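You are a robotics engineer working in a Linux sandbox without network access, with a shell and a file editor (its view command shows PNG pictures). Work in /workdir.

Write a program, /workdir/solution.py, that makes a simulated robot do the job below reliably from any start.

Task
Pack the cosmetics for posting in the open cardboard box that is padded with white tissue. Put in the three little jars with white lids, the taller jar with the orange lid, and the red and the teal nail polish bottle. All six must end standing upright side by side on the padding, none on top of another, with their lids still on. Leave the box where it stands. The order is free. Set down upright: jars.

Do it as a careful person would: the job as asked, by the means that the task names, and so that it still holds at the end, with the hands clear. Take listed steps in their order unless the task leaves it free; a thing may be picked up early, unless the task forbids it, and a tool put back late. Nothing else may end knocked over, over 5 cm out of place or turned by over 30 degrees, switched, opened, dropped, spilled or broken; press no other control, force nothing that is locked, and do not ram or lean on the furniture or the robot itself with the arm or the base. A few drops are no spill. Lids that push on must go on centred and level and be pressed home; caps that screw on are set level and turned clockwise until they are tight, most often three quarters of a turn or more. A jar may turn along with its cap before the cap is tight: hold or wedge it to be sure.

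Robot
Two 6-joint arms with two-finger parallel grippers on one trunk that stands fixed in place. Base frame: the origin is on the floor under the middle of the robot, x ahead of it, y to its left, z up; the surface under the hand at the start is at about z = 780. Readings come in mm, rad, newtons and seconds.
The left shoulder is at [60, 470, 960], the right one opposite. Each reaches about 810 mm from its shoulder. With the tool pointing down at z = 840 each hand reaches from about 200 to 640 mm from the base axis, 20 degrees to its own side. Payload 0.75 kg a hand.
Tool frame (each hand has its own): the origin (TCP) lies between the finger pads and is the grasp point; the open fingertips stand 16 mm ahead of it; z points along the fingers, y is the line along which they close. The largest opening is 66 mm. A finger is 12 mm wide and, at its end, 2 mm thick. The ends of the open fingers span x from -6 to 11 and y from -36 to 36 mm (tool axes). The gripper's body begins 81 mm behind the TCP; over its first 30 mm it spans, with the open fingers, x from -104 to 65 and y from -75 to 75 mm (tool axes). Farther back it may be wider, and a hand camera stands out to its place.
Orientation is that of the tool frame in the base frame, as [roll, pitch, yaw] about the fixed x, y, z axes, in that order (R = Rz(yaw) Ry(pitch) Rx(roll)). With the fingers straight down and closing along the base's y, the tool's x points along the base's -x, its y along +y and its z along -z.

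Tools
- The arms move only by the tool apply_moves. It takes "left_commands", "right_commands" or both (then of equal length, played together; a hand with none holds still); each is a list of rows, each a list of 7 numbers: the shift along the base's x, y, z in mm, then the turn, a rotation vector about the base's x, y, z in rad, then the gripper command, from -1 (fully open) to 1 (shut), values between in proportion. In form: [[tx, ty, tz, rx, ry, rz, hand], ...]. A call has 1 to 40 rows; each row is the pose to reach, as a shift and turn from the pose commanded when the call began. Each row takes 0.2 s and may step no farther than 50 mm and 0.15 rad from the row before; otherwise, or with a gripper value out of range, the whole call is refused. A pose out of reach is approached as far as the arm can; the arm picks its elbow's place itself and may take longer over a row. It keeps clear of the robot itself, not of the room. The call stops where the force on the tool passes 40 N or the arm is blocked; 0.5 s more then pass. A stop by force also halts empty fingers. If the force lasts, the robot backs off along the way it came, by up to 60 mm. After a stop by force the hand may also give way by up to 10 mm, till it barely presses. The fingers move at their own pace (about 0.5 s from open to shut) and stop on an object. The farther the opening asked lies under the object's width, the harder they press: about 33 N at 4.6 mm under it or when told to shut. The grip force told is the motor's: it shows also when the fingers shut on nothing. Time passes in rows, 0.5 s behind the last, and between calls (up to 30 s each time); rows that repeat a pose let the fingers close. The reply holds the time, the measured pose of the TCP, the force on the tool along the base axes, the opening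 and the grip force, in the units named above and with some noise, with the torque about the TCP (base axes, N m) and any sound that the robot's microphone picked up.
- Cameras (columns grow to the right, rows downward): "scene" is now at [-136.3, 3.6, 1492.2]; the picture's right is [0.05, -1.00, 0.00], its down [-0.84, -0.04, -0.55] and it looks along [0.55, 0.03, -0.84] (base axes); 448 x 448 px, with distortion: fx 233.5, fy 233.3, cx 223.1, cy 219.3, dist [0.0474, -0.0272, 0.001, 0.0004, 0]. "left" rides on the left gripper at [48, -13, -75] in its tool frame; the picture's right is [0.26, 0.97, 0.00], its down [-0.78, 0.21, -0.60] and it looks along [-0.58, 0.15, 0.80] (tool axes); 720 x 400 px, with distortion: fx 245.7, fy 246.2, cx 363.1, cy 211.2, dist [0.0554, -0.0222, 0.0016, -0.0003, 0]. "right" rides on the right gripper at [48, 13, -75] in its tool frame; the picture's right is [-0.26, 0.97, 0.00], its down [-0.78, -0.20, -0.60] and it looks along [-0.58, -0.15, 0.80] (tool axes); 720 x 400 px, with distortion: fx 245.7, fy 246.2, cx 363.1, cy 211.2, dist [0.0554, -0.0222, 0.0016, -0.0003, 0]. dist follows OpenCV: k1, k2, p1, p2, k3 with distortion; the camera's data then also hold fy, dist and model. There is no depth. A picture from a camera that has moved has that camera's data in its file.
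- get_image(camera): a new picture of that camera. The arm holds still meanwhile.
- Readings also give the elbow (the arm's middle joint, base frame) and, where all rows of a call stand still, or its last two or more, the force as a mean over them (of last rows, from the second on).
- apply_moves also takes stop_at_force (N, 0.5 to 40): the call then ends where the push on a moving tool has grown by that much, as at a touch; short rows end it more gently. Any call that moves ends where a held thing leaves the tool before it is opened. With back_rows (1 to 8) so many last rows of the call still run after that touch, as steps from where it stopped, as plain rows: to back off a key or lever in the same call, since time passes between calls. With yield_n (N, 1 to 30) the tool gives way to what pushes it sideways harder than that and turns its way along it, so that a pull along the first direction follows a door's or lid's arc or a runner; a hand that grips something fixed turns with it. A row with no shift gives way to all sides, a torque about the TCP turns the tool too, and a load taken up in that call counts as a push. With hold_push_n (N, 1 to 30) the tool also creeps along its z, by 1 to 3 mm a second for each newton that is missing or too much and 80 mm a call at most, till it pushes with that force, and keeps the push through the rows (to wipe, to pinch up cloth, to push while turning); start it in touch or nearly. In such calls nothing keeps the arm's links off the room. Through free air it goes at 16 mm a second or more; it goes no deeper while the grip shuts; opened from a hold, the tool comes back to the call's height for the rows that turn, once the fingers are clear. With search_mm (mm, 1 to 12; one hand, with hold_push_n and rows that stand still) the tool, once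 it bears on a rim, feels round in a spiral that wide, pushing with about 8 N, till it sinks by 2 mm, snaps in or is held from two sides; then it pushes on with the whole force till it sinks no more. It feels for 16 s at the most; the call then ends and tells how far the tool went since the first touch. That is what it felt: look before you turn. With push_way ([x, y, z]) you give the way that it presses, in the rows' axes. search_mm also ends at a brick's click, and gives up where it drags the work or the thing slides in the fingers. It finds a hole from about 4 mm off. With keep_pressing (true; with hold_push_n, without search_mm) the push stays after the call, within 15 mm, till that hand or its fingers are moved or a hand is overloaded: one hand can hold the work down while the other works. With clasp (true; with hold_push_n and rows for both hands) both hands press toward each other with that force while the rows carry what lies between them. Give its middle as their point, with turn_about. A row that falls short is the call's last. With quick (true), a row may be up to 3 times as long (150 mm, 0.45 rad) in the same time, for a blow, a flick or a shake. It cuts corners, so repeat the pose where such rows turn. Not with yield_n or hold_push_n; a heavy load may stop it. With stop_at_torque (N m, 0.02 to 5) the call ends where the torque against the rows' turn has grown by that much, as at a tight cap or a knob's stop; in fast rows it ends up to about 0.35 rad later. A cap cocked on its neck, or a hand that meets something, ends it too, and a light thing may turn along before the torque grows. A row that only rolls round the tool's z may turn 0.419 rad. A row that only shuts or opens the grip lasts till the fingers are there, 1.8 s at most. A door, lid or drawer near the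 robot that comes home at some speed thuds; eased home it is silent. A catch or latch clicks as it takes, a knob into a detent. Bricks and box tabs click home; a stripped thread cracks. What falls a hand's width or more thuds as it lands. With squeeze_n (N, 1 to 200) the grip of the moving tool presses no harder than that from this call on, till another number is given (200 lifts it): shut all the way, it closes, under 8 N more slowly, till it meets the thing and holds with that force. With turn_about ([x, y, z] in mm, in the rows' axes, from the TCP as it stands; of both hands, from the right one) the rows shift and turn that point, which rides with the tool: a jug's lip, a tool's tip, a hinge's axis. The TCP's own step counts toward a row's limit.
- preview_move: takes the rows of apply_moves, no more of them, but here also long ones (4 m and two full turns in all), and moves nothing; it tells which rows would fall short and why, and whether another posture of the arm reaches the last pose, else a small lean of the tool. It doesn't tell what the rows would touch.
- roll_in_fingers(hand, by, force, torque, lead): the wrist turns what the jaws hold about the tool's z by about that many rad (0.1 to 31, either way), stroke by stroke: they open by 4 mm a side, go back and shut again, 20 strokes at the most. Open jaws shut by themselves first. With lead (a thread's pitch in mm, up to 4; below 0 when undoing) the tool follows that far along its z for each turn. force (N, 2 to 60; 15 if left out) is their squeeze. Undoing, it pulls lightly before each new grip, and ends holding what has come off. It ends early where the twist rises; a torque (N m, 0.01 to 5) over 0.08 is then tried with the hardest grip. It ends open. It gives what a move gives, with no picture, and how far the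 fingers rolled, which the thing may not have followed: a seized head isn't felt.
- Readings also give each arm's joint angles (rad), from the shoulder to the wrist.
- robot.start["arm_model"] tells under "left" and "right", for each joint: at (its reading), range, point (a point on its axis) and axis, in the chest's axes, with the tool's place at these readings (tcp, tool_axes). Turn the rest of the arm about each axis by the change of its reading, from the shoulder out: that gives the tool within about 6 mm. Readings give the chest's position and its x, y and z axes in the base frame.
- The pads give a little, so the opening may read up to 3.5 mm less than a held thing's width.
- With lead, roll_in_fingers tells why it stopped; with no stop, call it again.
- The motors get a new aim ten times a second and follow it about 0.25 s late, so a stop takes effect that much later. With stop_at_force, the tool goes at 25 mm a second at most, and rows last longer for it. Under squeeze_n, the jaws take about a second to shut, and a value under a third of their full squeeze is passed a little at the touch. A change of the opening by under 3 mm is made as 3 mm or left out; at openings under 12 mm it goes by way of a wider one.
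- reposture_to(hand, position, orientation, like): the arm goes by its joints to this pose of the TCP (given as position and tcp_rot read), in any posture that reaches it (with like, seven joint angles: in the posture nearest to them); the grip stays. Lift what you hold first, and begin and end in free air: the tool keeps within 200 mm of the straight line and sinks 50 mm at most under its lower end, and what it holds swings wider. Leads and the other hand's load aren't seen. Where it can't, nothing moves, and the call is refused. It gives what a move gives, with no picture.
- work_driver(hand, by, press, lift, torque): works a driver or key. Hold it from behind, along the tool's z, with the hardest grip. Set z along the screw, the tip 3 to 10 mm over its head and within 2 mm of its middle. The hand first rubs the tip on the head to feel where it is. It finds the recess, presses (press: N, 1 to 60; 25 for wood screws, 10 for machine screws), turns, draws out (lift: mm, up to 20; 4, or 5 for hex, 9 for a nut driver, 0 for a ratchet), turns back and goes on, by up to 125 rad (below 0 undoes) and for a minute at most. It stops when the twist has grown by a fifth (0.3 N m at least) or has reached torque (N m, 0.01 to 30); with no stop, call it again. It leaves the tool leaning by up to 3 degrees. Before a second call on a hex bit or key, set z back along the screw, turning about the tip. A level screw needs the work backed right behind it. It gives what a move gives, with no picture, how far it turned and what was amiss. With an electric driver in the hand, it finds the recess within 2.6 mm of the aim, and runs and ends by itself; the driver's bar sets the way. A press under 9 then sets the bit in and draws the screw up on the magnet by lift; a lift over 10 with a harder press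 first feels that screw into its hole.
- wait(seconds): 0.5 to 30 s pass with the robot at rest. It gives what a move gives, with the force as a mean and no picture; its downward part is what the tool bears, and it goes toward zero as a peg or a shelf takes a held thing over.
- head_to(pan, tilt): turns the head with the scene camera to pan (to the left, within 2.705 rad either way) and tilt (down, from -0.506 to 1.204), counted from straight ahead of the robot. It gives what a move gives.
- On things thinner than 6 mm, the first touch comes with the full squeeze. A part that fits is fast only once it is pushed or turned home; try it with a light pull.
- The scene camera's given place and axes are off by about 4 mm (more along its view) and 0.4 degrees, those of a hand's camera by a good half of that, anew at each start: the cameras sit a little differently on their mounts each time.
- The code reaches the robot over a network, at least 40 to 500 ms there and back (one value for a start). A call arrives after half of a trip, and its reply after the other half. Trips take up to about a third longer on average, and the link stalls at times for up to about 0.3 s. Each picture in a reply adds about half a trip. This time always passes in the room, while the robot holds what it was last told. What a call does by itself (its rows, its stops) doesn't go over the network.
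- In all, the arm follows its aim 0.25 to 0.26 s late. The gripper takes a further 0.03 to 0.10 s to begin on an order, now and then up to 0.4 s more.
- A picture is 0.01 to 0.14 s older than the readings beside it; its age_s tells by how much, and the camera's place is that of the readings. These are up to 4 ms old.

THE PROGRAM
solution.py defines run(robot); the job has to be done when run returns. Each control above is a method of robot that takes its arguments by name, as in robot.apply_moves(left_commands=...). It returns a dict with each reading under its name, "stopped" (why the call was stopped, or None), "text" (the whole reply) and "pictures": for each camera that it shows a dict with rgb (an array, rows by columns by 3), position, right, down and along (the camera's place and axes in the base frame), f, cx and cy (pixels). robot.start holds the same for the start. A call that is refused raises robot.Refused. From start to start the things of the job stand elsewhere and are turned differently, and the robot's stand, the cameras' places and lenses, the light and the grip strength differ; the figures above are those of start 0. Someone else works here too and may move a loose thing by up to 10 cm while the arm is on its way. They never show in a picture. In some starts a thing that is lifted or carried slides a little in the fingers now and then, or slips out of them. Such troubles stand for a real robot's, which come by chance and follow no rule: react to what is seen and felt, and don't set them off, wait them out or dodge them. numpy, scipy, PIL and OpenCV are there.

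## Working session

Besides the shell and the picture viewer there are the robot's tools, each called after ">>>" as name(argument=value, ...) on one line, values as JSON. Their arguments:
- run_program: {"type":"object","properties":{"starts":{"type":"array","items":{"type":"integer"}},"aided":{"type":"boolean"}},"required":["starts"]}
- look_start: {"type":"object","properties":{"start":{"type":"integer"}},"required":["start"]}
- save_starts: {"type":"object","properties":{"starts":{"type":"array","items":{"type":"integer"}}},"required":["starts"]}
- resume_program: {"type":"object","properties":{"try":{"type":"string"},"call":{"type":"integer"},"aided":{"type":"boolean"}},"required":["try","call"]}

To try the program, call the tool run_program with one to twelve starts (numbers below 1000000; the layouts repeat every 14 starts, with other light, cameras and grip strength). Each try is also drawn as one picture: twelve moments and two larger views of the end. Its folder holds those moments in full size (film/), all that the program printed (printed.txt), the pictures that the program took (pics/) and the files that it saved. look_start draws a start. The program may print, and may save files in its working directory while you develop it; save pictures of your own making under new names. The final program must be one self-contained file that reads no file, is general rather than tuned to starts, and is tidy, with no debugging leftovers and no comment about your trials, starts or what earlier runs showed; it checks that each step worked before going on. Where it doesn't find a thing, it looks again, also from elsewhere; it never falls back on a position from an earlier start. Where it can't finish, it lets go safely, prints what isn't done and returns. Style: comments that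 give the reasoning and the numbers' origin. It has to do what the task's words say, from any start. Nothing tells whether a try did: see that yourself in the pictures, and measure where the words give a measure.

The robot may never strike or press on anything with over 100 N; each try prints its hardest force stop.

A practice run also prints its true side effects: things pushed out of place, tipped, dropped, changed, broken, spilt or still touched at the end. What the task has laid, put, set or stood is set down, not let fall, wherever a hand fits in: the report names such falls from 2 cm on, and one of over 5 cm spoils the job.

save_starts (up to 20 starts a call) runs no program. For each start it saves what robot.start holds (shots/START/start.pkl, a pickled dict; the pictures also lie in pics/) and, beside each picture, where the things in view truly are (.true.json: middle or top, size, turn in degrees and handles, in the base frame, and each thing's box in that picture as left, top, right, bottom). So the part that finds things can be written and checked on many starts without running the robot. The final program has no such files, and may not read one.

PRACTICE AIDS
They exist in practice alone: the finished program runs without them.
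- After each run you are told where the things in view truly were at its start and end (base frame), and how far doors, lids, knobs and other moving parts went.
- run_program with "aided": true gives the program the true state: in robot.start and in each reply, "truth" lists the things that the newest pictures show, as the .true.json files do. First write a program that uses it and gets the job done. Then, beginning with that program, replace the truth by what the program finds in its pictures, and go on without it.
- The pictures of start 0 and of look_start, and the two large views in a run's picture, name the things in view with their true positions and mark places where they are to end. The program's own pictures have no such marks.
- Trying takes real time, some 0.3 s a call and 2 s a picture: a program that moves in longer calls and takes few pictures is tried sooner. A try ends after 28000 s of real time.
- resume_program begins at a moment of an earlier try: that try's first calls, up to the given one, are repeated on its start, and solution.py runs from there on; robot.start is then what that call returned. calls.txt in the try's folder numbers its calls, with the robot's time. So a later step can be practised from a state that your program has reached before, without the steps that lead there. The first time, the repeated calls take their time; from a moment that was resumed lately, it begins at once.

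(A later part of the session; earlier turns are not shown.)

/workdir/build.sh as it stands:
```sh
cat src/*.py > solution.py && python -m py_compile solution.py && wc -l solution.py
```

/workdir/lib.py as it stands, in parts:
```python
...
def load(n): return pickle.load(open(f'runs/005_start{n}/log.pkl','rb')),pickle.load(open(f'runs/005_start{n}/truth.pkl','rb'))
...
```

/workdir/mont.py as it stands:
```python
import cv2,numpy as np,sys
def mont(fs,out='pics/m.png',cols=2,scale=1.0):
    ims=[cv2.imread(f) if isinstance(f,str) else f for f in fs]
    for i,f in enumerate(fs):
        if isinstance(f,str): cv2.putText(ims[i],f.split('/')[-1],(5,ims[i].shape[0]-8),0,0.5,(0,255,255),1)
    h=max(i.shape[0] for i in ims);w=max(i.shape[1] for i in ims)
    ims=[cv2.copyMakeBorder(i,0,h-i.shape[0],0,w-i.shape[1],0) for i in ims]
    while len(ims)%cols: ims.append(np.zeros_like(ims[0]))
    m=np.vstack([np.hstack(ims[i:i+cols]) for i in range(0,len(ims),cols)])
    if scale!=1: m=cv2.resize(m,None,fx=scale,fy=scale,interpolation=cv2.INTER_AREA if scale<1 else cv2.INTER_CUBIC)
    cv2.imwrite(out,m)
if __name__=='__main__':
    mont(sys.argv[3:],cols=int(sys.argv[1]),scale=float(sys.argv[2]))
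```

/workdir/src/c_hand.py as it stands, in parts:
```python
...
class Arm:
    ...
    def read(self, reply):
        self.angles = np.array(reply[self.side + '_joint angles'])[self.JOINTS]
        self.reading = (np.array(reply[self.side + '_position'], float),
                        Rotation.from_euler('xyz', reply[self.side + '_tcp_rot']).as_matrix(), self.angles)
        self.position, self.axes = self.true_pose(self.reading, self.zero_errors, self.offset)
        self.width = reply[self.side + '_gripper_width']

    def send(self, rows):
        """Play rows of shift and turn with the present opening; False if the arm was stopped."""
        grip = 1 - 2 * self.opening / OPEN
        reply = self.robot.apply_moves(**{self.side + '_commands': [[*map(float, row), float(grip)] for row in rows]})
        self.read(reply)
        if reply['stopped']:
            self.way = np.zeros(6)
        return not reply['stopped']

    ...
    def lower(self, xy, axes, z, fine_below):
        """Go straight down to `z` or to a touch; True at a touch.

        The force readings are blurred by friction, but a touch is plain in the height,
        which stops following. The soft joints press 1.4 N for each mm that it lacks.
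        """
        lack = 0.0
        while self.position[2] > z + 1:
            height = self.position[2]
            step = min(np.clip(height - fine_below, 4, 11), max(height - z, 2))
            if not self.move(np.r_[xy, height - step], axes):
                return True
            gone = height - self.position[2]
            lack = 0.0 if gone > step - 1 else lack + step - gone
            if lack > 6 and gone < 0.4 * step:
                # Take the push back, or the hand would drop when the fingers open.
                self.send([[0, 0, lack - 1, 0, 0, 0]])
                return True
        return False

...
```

```bash
cd /workdir && cat runs/007_start3/log.txt | cut -c1-200 | tail -n +21
```

```text
[18] lip balm [-17.1  22.  -90.2  -7.9]
[18]    pick gap 18.15 roll 17.14
[21]    sight lip balm [0.7 1.8 0.1] 1.00
[21]    top [0.6 1.7 0. ]
[28]    at grasp [ 2.5 -0.3 -3.8] 1.00 pos err [ 0.3 -0.1  0. ]
[29]    width 36.90
[33]    in hand [-0.5 -0.4 -0.8] 0.97 width 36.90
[33]    box [-3.8 -7.8  2.5 -1. ] 0.99
[46]    touch True [ 2.4 -1.8 -0.7]
[47]    opened [ 1.8 -1.9 -0.7]
[48]    up [-0.9  1.9  6.2]
[49]    up [-3.3  0.2 77.1]
[51]    stands [-2.2 -1.   2.2] 0.29
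[51] brow wax [ 48.3  22.7 -90.1  -5.3]
[51]    pick gap 19.88 roll 4.94
[55]    sight brow wax [-0.2 -0.2 -0.5] 1.00
[55]    top [-0.5 -0.2 -0.4]
[61]    at grasp [ 2.  -0.7 -4.4] 1.00 pos err [0.  0.9 0.2]
[62]    width 38.80
[66]    in hand [-0.2  0.1 -1.1] 0.97 width 38.80
[66]    box [-4.7 -9.9  3.6 -0.9] 0.98
[80]    touch True [-0.1  0.7 -0.7]
[81]    opened [-0.5  1.  -0.7]
[82]    up [-3.4  4.4  1. ]
[83]    up [ 0.9 -3.4 83.2]
[85]    stands [ 1.1  0.1 -2.6] 0.33
[85] eye cream [ 18.5 -21.4 -90.1   8.8]
[85]    pick gap 28.25 roll -55.44
[89]    sight eye cream [ 0.7 -1.9  0.7] 0.98
[89]    top [ 0.9 -1.7  0.4]
[96]    at grasp [ 1.3 -0.8 -6.1] 1.00 pos err [ 0.4 -0.4  0. ]
[97]    width 42.60
[101]    in hand [ 1.3  0.9 -2.1] 0.79 width 42.60
[101]    box [-4.8 -8.4  2.5 -0.9] 1.00
[115]    touch True [ 0.4 -0.4 -1.1]
[116]    opened [ 0.2 -0.5 -0.6]
[117]    up [-0.3 -0.5  7.2]
[118]    up [ 1.1  0.1 66.6]
[120]    stands [-1.2  0.1 -0.8] 1.00
[122] red nail polish [-38.3 -23.9 -90.1   3.7]
[122]    pick gap 30.62 roll -0.67
[125]    sight red nail polish [2.7 1.5 0.5] 1.00
[125]    top [ 0.9  1.5 -0. ]
[132]    at grasp [ 1.5  0.2 -9.2] 0.92 pos err [ 0.5 -0.2  1. ]
[133]    width 16.70
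[138]    in hand [ 0.1 -0.8 -2.1] 0.70 width 16.70
[138]    box [-2.5  0.8  3.4  0.4] 1.00
[152]    touch True [0.8 0.2 0.6]
[153]    opened [-1.1 -2.8 -3.9]
[154]    up [ 0.1  0.  -3. ]
[155]    up [ 0.8  3.9 46.8]
[157]    stands [-1.  -0.6  3.8] 0.56
[157] teal nail polish [ 79.2 -17.9 -12.5  24.1]
[157]    pick gap 26.36 roll -60.19
[161]    sight teal nail polish [-1.6  1.6  1.1] 1.00
[161]    top [-1.1  0.7  0.9]
[168]    at grasp [ -3.5   0.1 -11.9] 0.96 pos err [ 0.  -0.3 -1.2]
[169]    width 16.70
[174]    in hand [ 0.2 -1.2  0.5] 0.90 width 16.70
[174]    box [-1.  -0.6  4.9  0.2] 1.00
[188]    touch True [0.6 0.8 1.1]
[189]    opened [-1.2 -2.6 -0.8]
[190]    up [-0.7 -2.5 -3. ]
[191]    up [-0.   4.8 45.7]
[193]    stands [ 2.1  1.  -0.4] 0.60
[193] night cream [-74.2  17.3 -45.    9.8]
[193]    pick gap 117.09 roll -2.21
[197]    sight night cream [ 1.5 -1.6 -0.5] 1.00
[197]    top [ 1.  -1.5 -0.4]
[205]    at grasp [ -0.1  -0.2 -10.8] 1.00 pos err [-0.6 -0.   0.4]
[206]    width 46.70
[210]    in hand [-0.8 -0.9 -0.6] 0.94 width 46.70
[210]    box [-1.7  1.7  2.4  0.4] 1.00
[224]    touch True [1.6 1.  0.9]
[225]    opened [-1.  -0.5 -1. ]
[226]    up [ 0.  -1.7  3.9]
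[227]    up [-0.6  0.6 47. ]
[229]    stands [ 1.7 -0.7  2.7] 1.00
[232] END real 362 s, clock [284.5]
```

View /workdir/runs/007_start3/film.png

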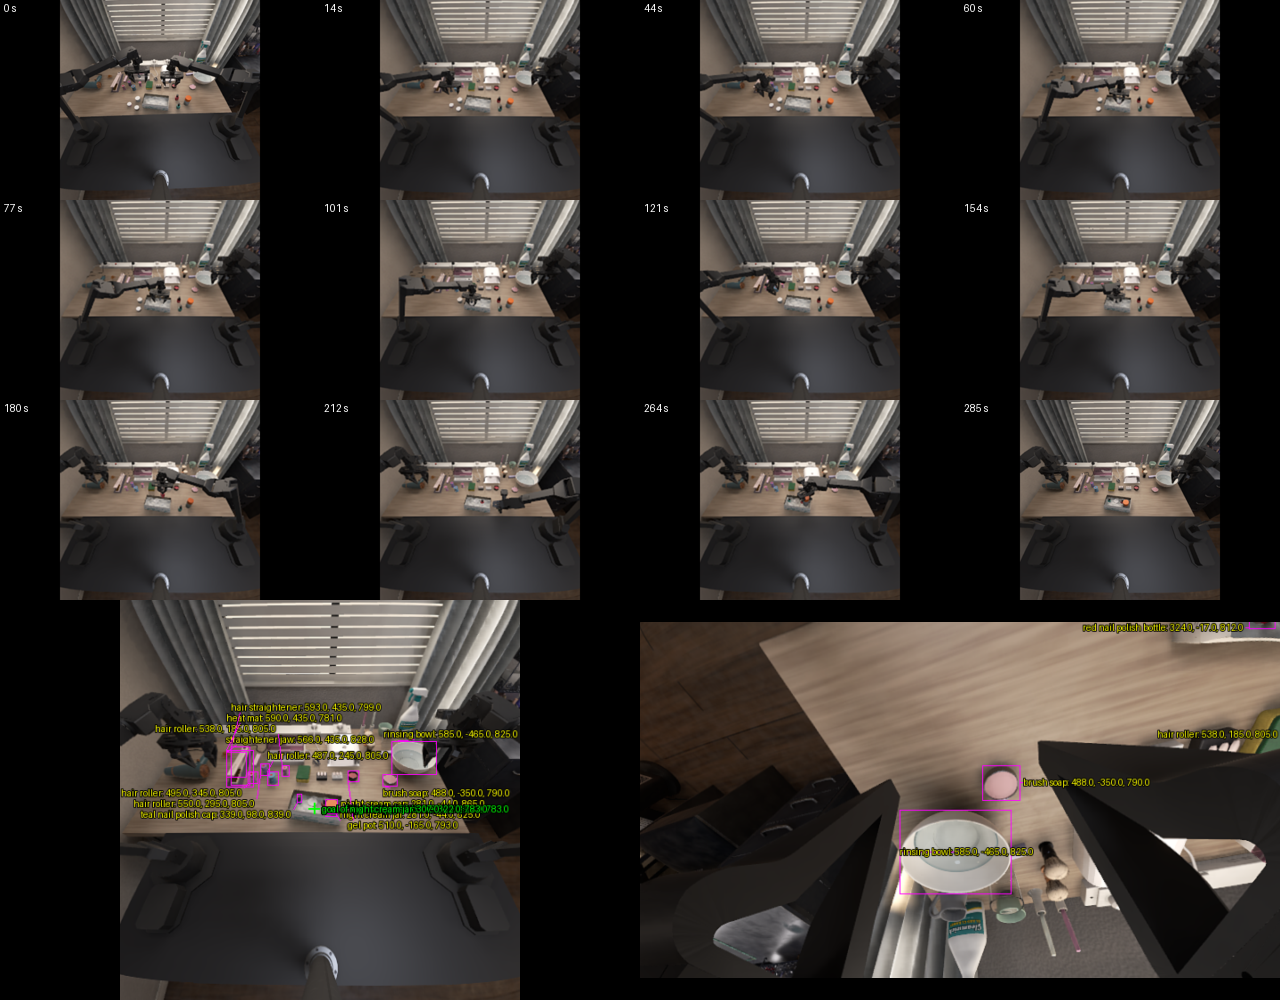

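```bash
cd /workdir && cat > sp.py <<'E'
import pickle,sys,cv2,glob
from mont import mont
d=glob.glob(f'runs/*{sys.argv[1]}')[-1];st,C=pickle.load(open(d+'/calls.pkl','rb'));ims=[]
for a in sys.argv[2:]:
    i=int(a)-1
    while C[i][0]!='get_image': i-=1
    cam=C[i][1]['camera'];im=C[i][2]['pictures'][cam]['rgb'][...,::-1].copy()
    im=cv2.resize(im[140:270,107:341],(540,300),interpolation=cv2.INTER_CUBIC) if cam=='scene' else im[:300,90:630].copy()
    cv2.putText(im,f'{i+1} {cam}',(5,290),0,.6,(0,255,255),1);ims.append(im)
mont(ims,cols=3)
E
python sp.py 007_start3 28 33 51 85 120 132 138 157 193 210 229 232
```

```text
(no output)
```

View /workdir/pics/m.png

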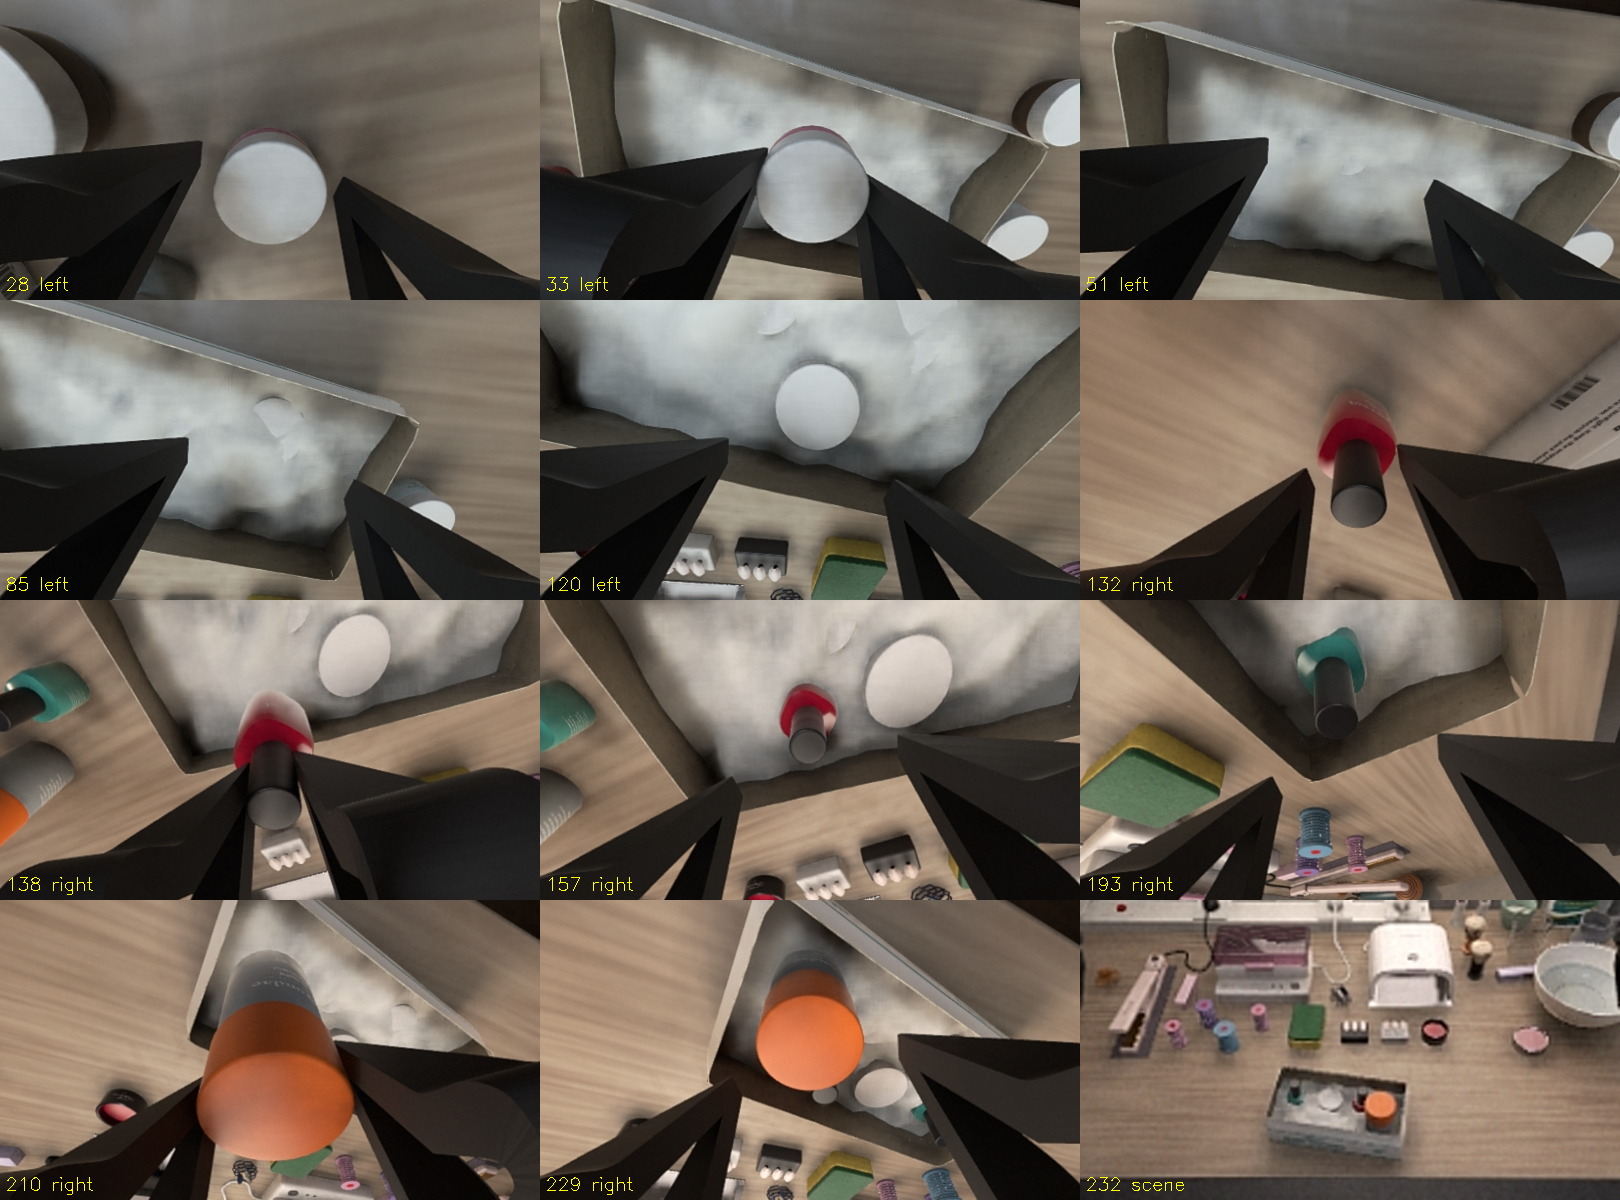

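```bash
cd /workdir && python - <<'E'
s=open('src/c_hand.py').read()
s=s.replace('''        self.read(reply)
        if reply['stopped']:''','''        self.read(reply)
        self.last_row = np.array(rows[-1])
        if reply['stopped']:''')
s=s.replace('''        lack = 0.0
        while''','''        lack, push, way = 0.0, np.zeros(6), self.way
        while''')
s=s.replace('''            lack = 0.0 if gone > step - 1 else lack + step - gone
            if lack > 6 and gone < 0.4 * step:
                # Take the push back, or the hand would drop when the fingers open.
                self.send([[0, 0, lack - 1, 0, 0, 0]])
                return True
''','''            if gone > step - 1:
                lack, push, way = 0.0, np.zeros(6), self.way
                continue
            lack, push = lack + step - gone, push + self.last_row
            if lack > 6 and gone < 0.4 * step:
                # Take the push back, or the hand would drop when the fingers open.
                self.send([-push])
                self.way = way
                return True
''')
open('src/c_hand.py','w').write(s)
E
sh build.sh
```

```text
880 solution.py
```

>>> run_program(starts=[0,1,2,4,5,6,7,8,9,10], aided=true)

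```text
start 0: the program ran to its end; ended at 246 s after 211 calls; force stops 0; side effects: cream jar tipped; cream jar was dropped, not set down; night cream jar was let fall 9 cm into its place; picture: runs/008_start0/film.png
truly, at the start (base frame, mm): eye cream jar middle [400.0, 240.0, 798.0], turned -90.0 degrees; tissue box top [396.0, 67.0, 783.0], turned -106.0 degrees; brow wax jar middle [310.0, 240.0, 793.0], turned -90.0 degrees; lip balm jar middle [350.0, 310.0, 791.0], turned -90.0 degrees; red nail polish bottle middle [400.0, -120.0, 809.0], turned -90.0 degrees; teal nail polish bottle middle [310.0, -120.0, 809.0], turned -90.0 degrees; night cream jar middle [350.0, -200.0, 822.0], turned -90.0 degrees; teal nail polish cap middle [310.0, -120.0, 836.0], turned -90.0 degrees; red nail polish cap middle [400.0, -120.0, 836.0], turned -90.0 degrees; night cream cap middle [350.0, -200.0, 862.0], turned -90.0 degrees; eye cream cap middle [400.0, 240.0, 813.0], turned -90.0 degrees; brow wax cap middle [310.0, 240.0, 803.0], turned -90.0 degrees; lip balm cap middle [350.0, 310.0, 799.0], turned -90.0 degrees; tissue box middle [396.0, 67.0, 816.0], turned -106.0 degrees; hair roller middle [537.0, 295.0, 805.0], turned -90.0 degrees; gel pot middle [560.0, -115.0, 793.0], turned -90.0 degrees
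truly, at the end (base frame, mm): tissue box top [396.0, 67.0, 783.0], turned -106.0 degrees; red nail polish bottle middle [393.0, -15.0, 812.0], turned -70.0 degrees; teal nail polish bottle middle [356.0, 15.0, 812.0], turned 165.0 degrees; night cream jar middle [424.0, -159.0, 804.0], turned -70.0 degrees; night cream cap middle [461.0, -145.0, 804.0], turned -70.0 degrees; red nail polish cap middle [393.0, -15.0, 839.0], turned -70.0 degrees; teal nail polish cap middle [356.0, 15.0, 839.0], turned 165.0 degrees; brush soap middle [538.0, -300.0, 790.0], turned -90.0 degrees; gel pot middle [560.0, -115.0, 793.0], turned -90.0 degrees; nail kit drawer middle [436.0, -183.0, 663.0], slid to 0.0 (shut 0.0, open 328.0); tissue box middle [396.0, 67.0, 816.0], turned -106.0 degrees; nail tip stand middle [560.0, -35.0, 797.0], turned -90.0 degrees; brow wax cap middle [383.0, 91.0, 806.0], turned -94.0 degrees; lip balm cap middle [431.0, 87.0, 802.0], turned -33.0 degrees; hair roller middle [545.0, 395.0, 805.0], turned -90.0 degrees; hair roller middle [537.0, 295.0, 805.0], turned -90.0 degrees
truly, parts that move: towel drawer slides from 0 (shut) to 328 (open) mm: 0 at the start, 0 to 0 on the way, 0 at the end; nail kit drawer slides from 0 (shut) to 328 (open) mm: 0 at the start, 0 to 0 on the way, 0 at the end
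the right arm was stopped on its way
Traceback (most recent call last):
  File "solution.py", line 875, in run
    try: _run(Recorder(robot))
         ~~~~^^^^^^^^^^^^^^^^^
  File "solution.py", line 855, in run
    Job(robot).run()
    ~~~~~~~~~~~~~~^^
  File "solution.py", line 850, in run
    self.park(arm)
    ~~~~~~~~~^^^^^
  File "solution.py", line 671, in park
    self.travel(arm, PARK[arm.side], 0.0, lean, TABLE + 160)
    ~~~~~~~~~~~^^^^^^^^^^^^^^^^^^^^^^^^^^^^^^^^^^^^^^^^^^^^^
  File "solution.py", line 666, in travel
    raise Surprise('the %s arm was stopped on its way' % arm.side)
<run_path>.Surprise: the right arm was stopped on its way

start 1: the program ran to its end; ended at 327 s after 221 calls; force stops 0; side effects: lip balm was dropped, not set down; teal polish was dropped, not set down; lip balm jar was let fall 5 cm into its place; teal nail polish bottle was let fall 6 cm into its place; picture: runs/008_start1/film.png
truly, at the start (base frame, mm): eye cream jar middle [350.0, 190.0, 798.0], turned -90.0 degrees; tissue box top [315.0, -2.0, 783.0], turned -169.0 degrees; brow wax jar middle [260.0, 190.0, 793.0], turned -90.0 degrees; lip balm jar middle [300.0, 260.0, 791.0], turned -90.0 degrees; red nail polish bottle middle [350.0, -170.0, 809.0], turned -90.0 degrees; teal nail polish bottle middle [260.0, -170.0, 809.0], turned -90.0 degrees; night cream jar middle [300.0, -250.0, 822.0], turned -90.0 degrees; teal nail polish cap middle [260.0, -170.0, 836.0], turned -90.0 degrees; night cream cap middle [300.0, -250.0, 862.0], turned -90.0 degrees; red nail polish cap middle [350.0, -170.0, 836.0], turned -90.0 degrees; eye cream cap middle [350.0, 190.0, 813.0], turned -90.0 degrees; brow wax cap middle [260.0, 190.0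, 803.0], turned -90.0 degrees; lip balm cap middle [300.0, 260.0, 799.0], turned -90.0 degrees; tissue box middle [315.0, -2.0, 816.0], turned -169.0 degrees; hair roller middle [487.0, 245.0, 805.0], turned -90.0 degrees; hair roller middle [538.0, 185.0, 805.0], turned -90.0 degrees
truly, at the end (base frame, mm): tissue box top [315.0, -2.0, 783.0], turned -169.0 degrees; red nail polish bottle middle [281.0, -34.0, 812.0], turned -33.0 degrees; teal nail polish bottle middle [388.0, -12.0, 812.0], turned -85.0 degrees; night cream jar middle [240.0, 1.0, 825.0], turned 15.0 degrees; hair roller middle [495.0, 345.0, 805.0], turned -90.0 degrees; brush soap middle [488.0, -350.0, 790.0], turned -90.0 degrees; hair roller middle [487.0, 245.0, 805.0], turned -90.0 degrees; straightener jaw middle [566.0, 435.0, 828.0], turned to 10.0 degrees (shut 10.0, open 0.0); hair roller middle [550.0, 295.0, 805.0], turned -90.0 degrees; rinsing bowl middle [585.0, -465.0, 825.0], turned -90.0 degrees; gel pot middle [510.0, -165.0, 793.0], turned -90.0 degrees; hair roller middle [538.0, 185.0, 805.0], turned -90.0 degrees; red nail polish cap middle [281.0, -34.0, 839.0], turned -33.0 degrees; heat mat middle [590.0, 435.0, 781.0], turned -90.0 degrees; hair straightener middle [593.0, 435.0, 799.0], turned -90.0 degrees; towel drawer middle [386.0, 452.0, 663.0], slid to 0.0 (shut 0.0, open 328.0)
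truly, parts that move: towel drawer slides from 0 (shut) to 328 (open) mm: 0 at the start, 0 to 0 on the way, 0 at the end; straightener jaw turns from 10 (shut) to 0 (open) degrees: 10 at the start, 10 to 10 on the way, 10 at the end

start 2: the program ran to its end; ended at 235 s after 221 calls; force stops 0; side effects: cream jar was dropped, not set down; brow wax was dropped, not set down; brow wax jar was let fall 8 cm into its place; night cream jar was let fall 6 cm into its place; picture: runs/008_start2/film.png
truly, at the start (base frame, mm): eye cream jar middle [400.0, 240.0, 798.0], turned -90.0 degrees; tissue box top [372.0, 128.0, 783.0], turned -175.0 degrees; brow wax jar middle [310.0, 240.0, 793.0], turned -90.0 degrees; red nail polish bottle middle [400.0, -120.0, 809.0], turned -90.0 degrees; teal nail polish bottle middle [310.0, -120.0, 809.0], turned -90.0 degrees; night cream jar middle [350.0, -200.0, 822.0], turned -90.0 degrees; teal nail polish cap middle [310.0, -120.0, 836.0], turned -90.0 degrees; red nail polish cap middle [400.0, -120.0, 836.0], turned -90.0 degrees; night cream cap middle [350.0, -200.0, 862.0], turned -90.0 degrees; tissue box middle [372.0, 128.0, 816.0], turned -175.0 degrees; nail tip stand middle [560.0, -35.0, 797.0], turned -90.0 degrees; gel pot middle [560.0, -115.0, 793.0], turned -90.0 degrees; nail tip stand middle [560.0, 45.0, 797.0], turned -90.0 degrees; brow wax cap middle [310.0, 240.0, 803.0], turned -90.0 degrees; eye cream cap middle [400.0, 240.0, 813.0], turned -90.0 degrees; lip balm cap middle [350.0, 310.0, 799.0], turned -90.0 degrees
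truly, at the end (base frame, mm): tissue box top [372.0, 128.0, 783.0], turned -175.0 degrees; red nail polish bottle middle [294.0, 98.0, 812.0], turned 44.0 degrees; teal nail polish bottle middle [310.0, 151.0, 812.0], turned -43.0 degrees; night cream jar middle [343.0, 101.0, 825.0], turned -44.0 degrees; teal nail polish cap middle [310.0, 151.0, 839.0], turned -43.0 degrees; night cream cap middle [343.0, 101.0, 865.0], turned -44.0 degrees; lip balm cap middle [364.0, 149.0, 802.0], turned -152.0 degrees; hair roller middle [545.0, 395.0, 805.0], turned -90.0 degrees; eye cream cap middle [424.0, 151.0, 816.0], turned -94.0 degrees; red nail polish cap middle [294.0, 98.0, 839.0], turned 44.0 degrees; hair roller middle [537.0, 295.0, 805.0], turned -90.0 degrees; tissue box middle [372.0, 128.0, 816.0], turned -175.0 degrees; brush soap middle [538.0, -300.0, 790.0], turned -90.0 degrees; brow wax cap middle [403.0, 103.0, 806.0], turned -116.0 degrees; hair roller middle [600.0, 345.0, 805.0], turned -90.0 degrees; straightener jaw middle [616.0, 485.0, 828.0], turned to 10.0 degrees (shut 10.0, open 0.0)
truly, parts that move: towel drawer slides from 0 (shut) to 328 (open) mm: 0 at the start, 0 to 0 on the way, 0 at the end; roller heater key slides from 0 (shut) to 2 (open) mm: -0 at the start, -0 to -0 on the way, -0 at the end; nail kit drawer slides from 0 (shut) to 328 (open) mm: 0 at the start, 0 to 0 on the way, 0 at the end; straightener jaw turns from 10 (shut) to 0 (open) degrees: 10 at the start, 10 to 10 on the way, 10 at the end

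start 4: the program ran to its end; ended at 205 s after 177 calls; force stops 0; side effects: teal polish tipped; picture: runs/008_start4/film.png
truly, at the start (base frame, mm): eye cream jar middle [350.0, 240.0, 798.0], turned -90.0 degrees; tissue box top [275.0, 82.0, 783.0], turned -91.0 degrees; lip balm jar middle [300.0, 310.0, 791.0], turned -90.0 degrees; red nail polish bottle middle [350.0, -120.0, 809.0], turned -90.0 degrees; teal nail polish bottle middle [260.0, -120.0, 809.0], turned -90.0 degrees; night cream jar middle [300.0, -200.0, 822.0], turned -90.0 degrees; red nail polish cap middle [350.0, -120.0, 836.0], turned -90.0 degrees; night cream cap middle [300.0, -200.0, 862.0], turned -90.0 degrees; teal nail polish cap middle [260.0, -120.0, 836.0], turned -90.0 degrees; tissue box middle [275.0, 82.0, 816.0], turned -91.0 degrees; gel pot middle [510.0, -115.0, 793.0], turned -90.0 degrees; nail tip stand middle [510.0, -35.0, 797.0], turned -90.0 degrees; nail tip stand middle [510.0, 45.0, 797.0], turned -90.0 degrees; eye cream cap middle [350.0, 240.0, 813.0], turned -90.0 degrees; nail lamp key middle [645.0, -75.0, 872.0], slid to -0.0 (shut 0.0, open 2.0); brow wax cap middle [260.0, 240.0, 803.0], turned -90.0 degrees
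truly, at the end (base frame, mm): tissue box top [276.0, 82.0, 783.0], turned -92.0 degrees; red nail polish bottle middle [305.0, 0.0, 812.0], turned -145.0 degrees; teal nail polish bottle middle [263.0, -78.0, 796.0], turned -89.0 degrees; night cream jar middle [300.0, -200.0, 822.0], turned -90.0 degrees; night cream cap middle [300.0, -200.0, 862.0], turned -90.0 degrees; hair roller middle [495.0, 395.0, 805.0], turned -90.0 degrees; hair roller middle [487.0, 295.0, 805.0], turned -90.0 degrees; eye cream cap middle [282.0, 152.0, 816.0], turned -78.0 degrees; brush soap middle [488.0, -300.0, 790.0], turned -90.0 degrees; hair roller middle [550.0, 345.0, 805.0], turned -90.0 degrees; straightener jaw middle [566.0, 485.0, 828.0], turned to 10.0 degrees (shut 10.0, open 0.0); rinsing bowl middle [585.0, -415.0, 825.0], turned -90.0 degrees; hair roller middle [538.0, 235.0, 805.0], turned -90.0 degrees; brow wax cap middle [305.0, 103.0, 806.0], turned 0.0 degrees; tissue box middle [276.0, 82.0, 816.0], turned -92.0 degrees; lip balm cap middle [253.0, 81.0, 802.0], turned -69.0 degrees
truly, parts that move: nail lamp key slides from 0 (shut) to 2 (open) mm: -0 at the start, -0 to -0 on the way, -0 at the end; towel drawer slides from 0 (shut) to 328 (open) mm: 0 at the start, 0 to 0 on the way, 0 at the end; straightener jaw turns from 10 (shut) to 0 (open) degrees: 10 at the start, 10 to 10 on the way, 10 at the end
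the right arm was stopped on its way

start 5: the program ran to its end; ended at 284 s after 230 calls; force stops 0; side effects: teal polish was dropped, not set down; teal nail polish bottle was let fall 6 cm into its place; picture: runs/008_start5/film.png
truly, at the start (base frame, mm): eye cream jar middle [350.0, 190.0, 798.0], turned -90.0 degrees; tissue box top [298.0, 19.0, 783.0], turned -117.0 degrees; brow wax jar middle [260.0, 190.0, 793.0], turned -90.0 degrees; lip balm jar middle [300.0, 260.0, 791.0], turned -90.0 degrees; red nail polish bottle middle [350.0, -170.0, 809.0], turned -90.0 degrees; teal nail polish bottle middle [260.0, -170.0, 809.0], turned -90.0 degrees; night cream jar middle [300.0, -250.0, 822.0], turned -90.0 degrees; eye cream cap middle [350.0, 190.0, 813.0], turned -90.0 degrees; teal nail polish cap middle [260.0, -170.0, 836.0], turned -90.0 degrees; brow wax cap middle [260.0, 190.0, 803.0], turned -90.0 degrees; red nail polish cap middle [350.0, -170.0, 836.0], turned -90.0 degrees; night cream cap middle [300.0, -250.0, 862.0], turned -90.0 degrees; lip balm cap middle [300.0, 260.0, 799.0], turned -90.0 degrees; tissue box middle [298.0, 19.0, 816.0], turned -117.0 degrees; hair roller middle [487.0, 245.0, 805.0], turned -90.0 degrees; hair roller middle [538.0, 185.0, 805.0], turned -90.0 degrees
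truly, at the end (base frame, mm): tissue box top [298.0, 19.0, 783.0], turned -117.0 degrees; red nail polish bottle middle [306.0, -21.0, 812.0], turned 16.0 degrees; teal nail polish bottle middle [356.0, 81.0, 812.0], turned -64.0 degrees; night cream jar middle [260.0, -40.0, 825.0], turned -74.0 degrees; hair roller middle [495.0, 345.0, 805.0], turned -90.0 degrees; brush soap middle [488.0, -350.0, 790.0], turned -90.0 degrees; hair roller middle [487.0, 245.0, 805.0], turned -90.0 degrees; straightener jaw middle [566.0, 435.0, 828.0], turned to 10.0 degrees (shut 10.0, open 0.0); hair roller middle [550.0, 295.0, 805.0], turned -90.0 degrees; teal nail polish cap middle [356.0, 81.0, 839.0], turned -64.0 degrees; rinsing bowl middle [585.0, -465.0, 825.0], turned -90.0 degrees; night cream cap middle [260.0, -40.0, 865.0], turned -74.0 degrees; eye cream cap middle [304.0, 70.0, 816.0], turned -8.0 degrees; hair roller middle [538.0, 185.0, 805.0], turned -90.0 degrees; gel pot middle [510.0, -165.0, 793.0], turned -90.0 degrees; heat mat middle [590.0, 435.0, 781.0], turned -90.0 degrees
truly, parts that move: straightener jaw turns from 10 (shut) to 0 (open) degrees: 10 at the start, 10 to 10 on the way, 10 at the end

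start 6: the program ran to its end; ended at 188 s after 143 calls; force stops 0; side effects: red polish/cap is still touched; eye cream was dropped, not set down; eye cream jar was let fall 5 cm into its place; picture: runs/008_start6/film.png
truly, at the start (base frame, mm): eye cream jar middle [400.0, 140.0, 798.0], turned -90.0 degrees; tissue box top [371.0, -83.0, 783.0], turned -19.0 degrees; brow wax jar middle [310.0, 140.0, 793.0], turned -90.0 degrees; lip balm jar middle [350.0, 210.0, 791.0], turned -90.0 degrees; red nail polish bottle middle [400.0, -220.0, 809.0], turned -90.0 degrees; teal nail polish bottle middle [310.0, -220.0, 809.0], turned -90.0 degrees; night cream jar middle [350.0, -300.0, 822.0], turned -90.0 degrees; eye cream cap middle [400.0, 140.0, 813.0], turned -90.0 degrees; brow wax cap middle [310.0, 140.0, 803.0], turned -90.0 degrees; teal nail polish cap middle [310.0, -220.0, 836.0], turned -90.0 degrees; night cream cap middle [350.0, -300.0, 862.0], turned -90.0 degrees; red nail polish cap middle [400.0, -220.0, 836.0], turned -90.0 degrees; lip balm cap middle [350.0, 210.0, 799.0], turned -90.0 degrees; tissue box middle [371.0, -83.0, 816.0], turned -19.0 degrees; hair roller middle [537.0, 195.0, 805.0], turned -90.0 degrees; sponge middle [575.0, 40.0, 796.0]
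truly, at the end (base frame, mm): tissue box top [372.0, -77.0, 786.0], turned -20.0 degrees; red nail polish bottle middle [415.0, -132.0, 878.0], turned -57.0 degrees; teal nail polish bottle middle [310.0, -220.0, 809.0], turned -90.0 degrees; night cream jar middle [350.0, -300.0, 822.0], turned -90.0 degrees; red nail polish cap middle [417.0, -128.0, 905.0], turned -57.0 degrees; tissue box middle [371.0, -79.0, 819.0], turned -20.0 degrees; eye cream cap middle [338.0, -90.0, 818.0], turned -144.0 degrees; teal nail polish cap middle [310.0, -220.0, 836.0], turned -90.0 degrees; brow wax cap middle [304.0, -40.0, 810.0], turned -49.0 degrees; nail tip stand middle [560.0, -135.0, 797.0], turned -90.0 degrees; night cream cap middle [350.0, -300.0, 862.0], turned -90.0 degrees; nail tip stand middle [560.0, -55.0, 797.0], turned -90.0 degrees; gel pot middle [560.0, -215.0, 793.0], turned -90.0 degrees; sponge middle [575.0, 40.0, 796.0]; nail lamp key middle [695.0, -175.0, 872.0], slid to -0.0 (shut 0.0, open 2.0); nail kit drawer middle [436.0, -283.0, 663.0], slid to 0.0 (shut 0.0, open 328.0)
truly, parts that move: straightener jaw turns from 10 (shut) to 0 (open) degrees: 10 at the start, 10 to 10 on the way, 10 at the end; towel drawer slides from 0 (shut) to 328 (open) mm: 0 at the start, 0 to 0 on the way, 0 at the end; nail kit drawer slides from 0 (shut) to 328 (open) mm: 0 at the start, 0 to 0 on the way, 0 at the end; nail lamp key slides from 0 (shut) to 2 (open) mm: -0 at the start, -0 to -0 on the way, -0 at the end
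^^^^^^^^^^^
  File "solution.py", line 806, in place
    touch = arm.lower(xy, axes, floor - 15, floor + 10)
  File "solution.py", line 429, in lower
    self.send([-push])
    ~~~~~~~~~^^^^^^^^^
  File "solution.py", line 370, in send
    reply = self.robot.apply_moves(**{self.side + '_commands': [[*map(float, row), float(grip)] for row in rows]})
  File "solution.py", line 868, in f
    o = getattr(s.r, name)(**k); CALLS.append((name, k, o))
           ~~~~~~~~~~~~^^
Refused: row 1 steps farther than a row can; nothing moved

start 7: the program ran to its end; ended at 264 s after 231 calls; force stops 0; side effects: teal polish was dropped, not set down; teal nail polish bottle was let fall 4 cm into its place; picture: runs/008_start7/film.png
truly, at the start (base frame, mm): eye cream jar middle [350.0, 190.0, 798.0], turned -90.0 degrees; tissue box top [367.0, 30.0, 783.0], turned -86.0 degrees; lip balm jar middle [300.0, 260.0, 791.0], turned -90.0 degrees; red nail polish bottle middle [350.0, -170.0, 809.0], turned -90.0 degrees; teal nail polish bottle middle [260.0, -170.0, 809.0], turned -90.0 degrees; night cream jar middle [300.0, -250.0, 822.0], turned -90.0 degrees; red nail polish cap middle [350.0, -170.0, 836.0], turned -90.0 degrees; teal nail polish cap middle [260.0, -170.0, 836.0], turned -90.0 degrees; night cream cap middle [300.0, -250.0, 862.0], turned -90.0 degrees; tissue box middle [367.0, 30.0, 816.0], turned -86.0 degrees; eye cream cap middle [350.0, 190.0, 813.0], turned -90.0 degrees; brow wax cap middle [260.0, 190.0, 803.0], turned -90.0 degrees; nail tip stand middle [510.0, -85.0, 797.0], turned -90.0 degrees; lip balm cap middle [300.0, 260.0, 799.0], turned -90.0 degrees; gel pot middle [510.0, -165.0, 793.0], turned -90.0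 degrees; nail tip stand middle [510.0, -5.0, 797.0], turned -90.0 degrees
truly, at the end (base frame, mm): tissue box top [367.0, 30.0, 783.0], turned -86.0 degrees; red nail polish bottle middle [348.0, -40.0, 812.0], turned -127.0 degrees; teal nail polish bottle middle [394.0, -49.0, 812.0], turned -82.0 degrees; night cream jar middle [376.0, 9.0, 825.0], turned -61.0 degrees; hair roller middle [495.0, 345.0, 805.0], turned -90.0 degrees; brush soap middle [488.0, -350.0, 790.0], turned -90.0 degrees; hair roller middle [487.0, 245.0, 805.0], turned -90.0 degrees; straightener jaw middle [566.0, 435.0, 828.0], turned to 10.0 degrees (shut 10.0, open 0.0); hair roller middle [550.0, 295.0, 805.0], turned -90.0 degrees; eye cream cap middle [363.0, 103.0, 816.0], turned -91.0 degrees; rinsing bowl middle [585.0, -465.0, 825.0], turned -90.0 degrees; red nail polish cap middle [348.0, -40.0, 839.0], turned -127.0 degrees; teal nail polish cap middle [394.0, -49.0, 839.0], turned -82.0 degrees; hair roller middle [538.0, 185.0, 805.0], turned -90.0 degrees; gel pot middle [510.0, -165.0, 793.0], turned -90.0 degrees; heat mat middle [590.0, 435.0, 781.0], turned -90.0 degrees
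truly, parts that move: straightener jaw turns from 10 (shut) to 0 (open) degrees: 10 at the start, 10 to 10 on the way, 10 at the end

start 8: the program ran to its end; ended at 327 s after 209 calls; force stops 0; side effects: brow wax tipped; brow wax was dropped, not set down; red polish was dropped, not set down; lip balm was dropped, not set down; brow wax jar was let fall 4 cm into its place; lip balm jar was let fall 8 cm into its place; picture: runs/008_start8/film.png
truly, at the start (base frame, mm): eye cream jar middle [400.0, 140.0, 798.0], turned -90.0 degrees; tissue box top [338.0, -26.0, 783.0], turned 95.0 degrees; lip balm jar middle [350.0, 210.0, 791.0], turned -90.0 degrees; red nail polish bottle middle [400.0, -220.0, 809.0], turned -90.0 degrees; teal nail polish bottle middle [310.0, -220.0, 809.0], turned -90.0 degrees; night cream jar middle [350.0, -300.0, 822.0], turned -90.0 degrees; night cream cap middle [350.0, -300.0, 862.0], turned -90.0 degrees; red nail polish cap middle [400.0, -220.0, 836.0], turned -90.0 degrees; brow wax cap middle [310.0, 140.0, 803.0], turned -90.0 degrees; eye cream cap middle [400.0, 140.0, 813.0], turned -90.0 degrees; teal nail polish cap middle [310.0, -220.0, 836.0], turned -90.0 degrees; lip balm cap middle [350.0, 210.0, 799.0], turned -90.0 degrees; gel pot middle [560.0, -215.0, 793.0], turned -90.0 degrees; tissue box middle [338.0, -26.0, 816.0], turned 95.0 degrees; nail tip stand middle [560.0, -135.0, 797.0], turned -90.0 degrees; brush soap middle [538.0, -400.0, 790.0], turned -90.0 degrees
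truly, at the end (base frame, mm): tissue box top [337.0, -26.0, 783.0], turned 95.0 degrees; brow wax jar middle [316.0, -45.0, 803.0], turned -28.0 degrees; red nail polish bottle middle [347.0, 56.0, 812.0], turned 2.0 degrees; teal nail polish bottle middle [362.0, -57.0, 812.0], turned -180.0 degrees; night cream jar middle [333.0, -94.0, 825.0], turned -54.0 degrees; night cream cap middle [333.0, -94.0, 865.0], turned -54.0 degrees; brush soap middle [538.0, -400.0, 790.0], turned -90.0 degrees; hair roller middle [545.0, 295.0, 805.0], turned -90.0 degrees; teal nail polish cap middle [362.0, -57.0, 839.0], turned -180.0 degrees; straightener jaw middle [616.0, 385.0, 828.0], turned to 10.0 degrees (shut 10.0, open 0.0); red nail polish cap middle [347.0, 56.0, 839.0], turned 2.0 degrees; hair roller middle [537.0, 195.0, 805.0], turned -90.0 degrees; gel pot middle [560.0, -215.0, 793.0], turned -90.0 degrees; brow wax cap middle [311.0, -54.0, 803.0], turned -28.0 degrees; hair roller middle [600.0, 245.0, 805.0], turned -90.0 degrees; towel drawer middle [436.0, 402.0, 663.0], slid to 0.0 (shut 0.0, open 328.0)
truly, parts that move: nail lamp key slides from 0 (shut) to 2 (open) mm: -0 at the start, -0 to -0 on the way, -0 at the end; straightener jaw turns from 10 (shut) to 0 (open) degrees: 10 at the start, 10 to 10 on the way, 10 at the end; nail kit drawer slides from 0 (shut) to 328 (open) mm: 0 at the start, 0 to 0 on the way, 0 at the end; towel drawer slides from 0 (shut) to 328 (open) mm: 0 at the start, 0 to 0 on the way, 0 at the end

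start 9: the program ran to its end; ended at 293 s after 250 calls; force stops 0; side effects: none; picture: runs/008_start9/film.png
truly, at the start (base frame, mm): eye cream jar middle [400.0, 140.0, 798.0], turned -90.0 degrees; tissue box top [348.0, -31.0, 783.0], turned 106.0 degrees; brow wax jar middle [310.0, 140.0, 793.0], turned -90.0 degrees; lip balm jar middle [350.0, 210.0, 791.0], turned -90.0 degrees; red nail polish bottle middle [400.0, -220.0, 809.0], turned -90.0 degrees; teal nail polish bottle middle [310.0, -220.0, 809.0], turned -90.0 degrees; night cream jar middle [350.0, -300.0, 822.0], turned -90.0 degrees; teal nail polish cap middle [310.0, -220.0, 836.0], turned -90.0 degrees; night cream cap middle [350.0, -300.0, 862.0], turned -90.0 degrees; red nail polish cap middle [400.0, -220.0, 836.0], turned -90.0 degrees; brow wax cap middle [310.0, 140.0, 803.0], turned -90.0 degrees; eye cream cap middle [400.0, 140.0, 813.0], turned -90.0 degrees; tissue box middle [348.0, -31.0, 816.0], turned 106.0 degrees; lip balm cap middle [350.0, 210.0, 799.0], turned -90.0 degrees; nail tip stand middle [560.0, -135.0, 797.0], turned -90.0 degrees; gel pot middle [560.0, -215.0, 793.0], turned -90.0 degrees
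truly, at the end (base frame, mm): tissue box top [348.0, -31.0, 783.0], turned 106.0 degrees; red nail polish bottle middle [350.0, -110.0, 812.0], turned -19.0 degrees; teal nail polish bottle middle [384.0, -83.0, 812.0], turned -155.0 degrees; night cream jar middle [338.0, -58.0, 825.0], turned -110.0 degrees; red nail polish cap middle [350.0, -110.0, 839.0], turned -19.0 degrees; hair roller middle [545.0, 295.0, 805.0], turned -90.0 degrees; brush soap middle [538.0, -400.0, 790.0], turned -90.0 degrees; night cream cap middle [338.0, -58.0, 865.0], turned -110.0 degrees; teal nail polish cap middle [384.0, -83.0, 839.0], turned -155.0 degrees; hair roller middle [537.0, 195.0, 805.0], turned -90.0 degrees; straightener jaw middle [616.0, 385.0, 828.0], turned to 10.0 degrees (shut 10.0, open 0.0); eye cream cap middle [325.0, 41.0, 816.0], turned -75.0 degrees; hair roller middle [600.0, 245.0, 805.0], turned -90.0 degrees; gel pot middle [560.0, -215.0, 793.0], turned -90.0 degrees; towel drawer middle [436.0, 402.0, 663.0], slid to 0.0 (shut 0.0, open 328.0); nail kit drawer middle [436.0, -283.0, 663.0], slid to 0.0 (shut 0.0, open 328.0)
truly, parts that move: straightener jaw turns from 10 (shut) to 0 (open) degrees: 10 at the start, 10 to 10 on the way, 10 at the end; nail kit drawer slides from 0 (shut) to 328 (open) mm: 0 at the start, 0 to 0 on the way, 0 at the end; towel drawer slides from 0 (shut) to 328 (open) mm: 0 at the start, 0 to 0 on the way, 0 at the end

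start 10: the program ran to its end; ended at 334 s after 212 calls; force stops 0; side effects: brow wax was dropped, not set down; lip balm was dropped, not set down; brow wax jar was let fall 8 cm into its place; lip balm jar was let fall 9 cm into its place; picture: runs/008_start10/film.png
truly, at the start (base frame, mm): eye cream jar middle [350.0, 190.0, 798.0], turned -90.0 degrees; tissue box top [380.0, 15.0, 783.0], turned -96.0 degrees; brow wax jar middle [260.0, 190.0, 793.0], turned -90.0 degrees; lip balm jar middle [300.0, 260.0, 791.0], turned -90.0 degrees; red nail polish bottle middle [350.0, -170.0, 809.0], turned -90.0 degrees; teal nail polish bottle middle [260.0, -170.0, 809.0], turned -90.0 degrees; night cream jar middle [300.0, -250.0, 822.0], turned -90.0 degrees; red nail polish cap middle [350.0, -170.0, 836.0], turned -90.0 degrees; teal nail polish cap middle [260.0, -170.0, 836.0], turned -90.0 degrees; night cream cap middle [300.0, -250.0, 862.0], turned -90.0 degrees; tissue box middle [380.0, 15.0, 816.0], turned -96.0 degrees; eye cream cap middle [350.0, 190.0, 813.0], turned -90.0 degrees; brow wax cap middle [260.0, 190.0, 803.0], turned -90.0 degrees; nail tip stand middle [510.0, -85.0, 797.0], turned -90.0 degrees; gel pot middle [510.0, -165.0, 793.0], turned -90.0 degrees; nail tip stand middle [510.0, -5.0, 797.0], turned -90.0 degrees
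truly, at the end (base frame, mm): tissue box top [380.0, 15.0, 783.0], turned -96.0 degrees; red nail polish bottle middle [396.0, -58.0, 812.0], turned 23.0 degrees; teal nail polish bottle middle [354.0, -31.0, 812.0], turned -7.0 degrees; night cream jar middle [377.0, 92.0, 825.0], turned -85.0 degrees; hair roller middle [495.0, 345.0, 805.0], turned -90.0 degrees; brush soap middle [488.0, -350.0, 790.0], turned -90.0 degrees; hair roller middle [487.0, 245.0, 805.0], turned -90.0 degrees; night cream cap middle [377.0, 92.0, 865.0], turned -85.0 degrees; straightener jaw middle [566.0, 435.0, 828.0], turned to 10.0 degrees (shut 10.0, open 0.0); hair roller middle [550.0, 295.0, 805.0], turned -90.0 degrees; rinsing bowl middle [585.0, -465.0, 825.0], turned -90.0 degrees; hair roller middle [538.0, 185.0, 805.0], turned -90.0 degrees; red nail polish cap middle [396.0, -58.0, 839.0], turned 23.0 degrees; gel pot middle [510.0, -165.0, 793.0], turned -90.0 degrees; heat mat middle [590.0, 435.0, 781.0], turned -90.0 degrees; hair straightener middle [593.0, 435.0, 799.0], turned -90.0 degrees
truly, parts that move: straightener jaw turns from 10 (shut) to 0 (open) degrees: 10 at the start, 10 to 10 on the way, 10 at the end
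```

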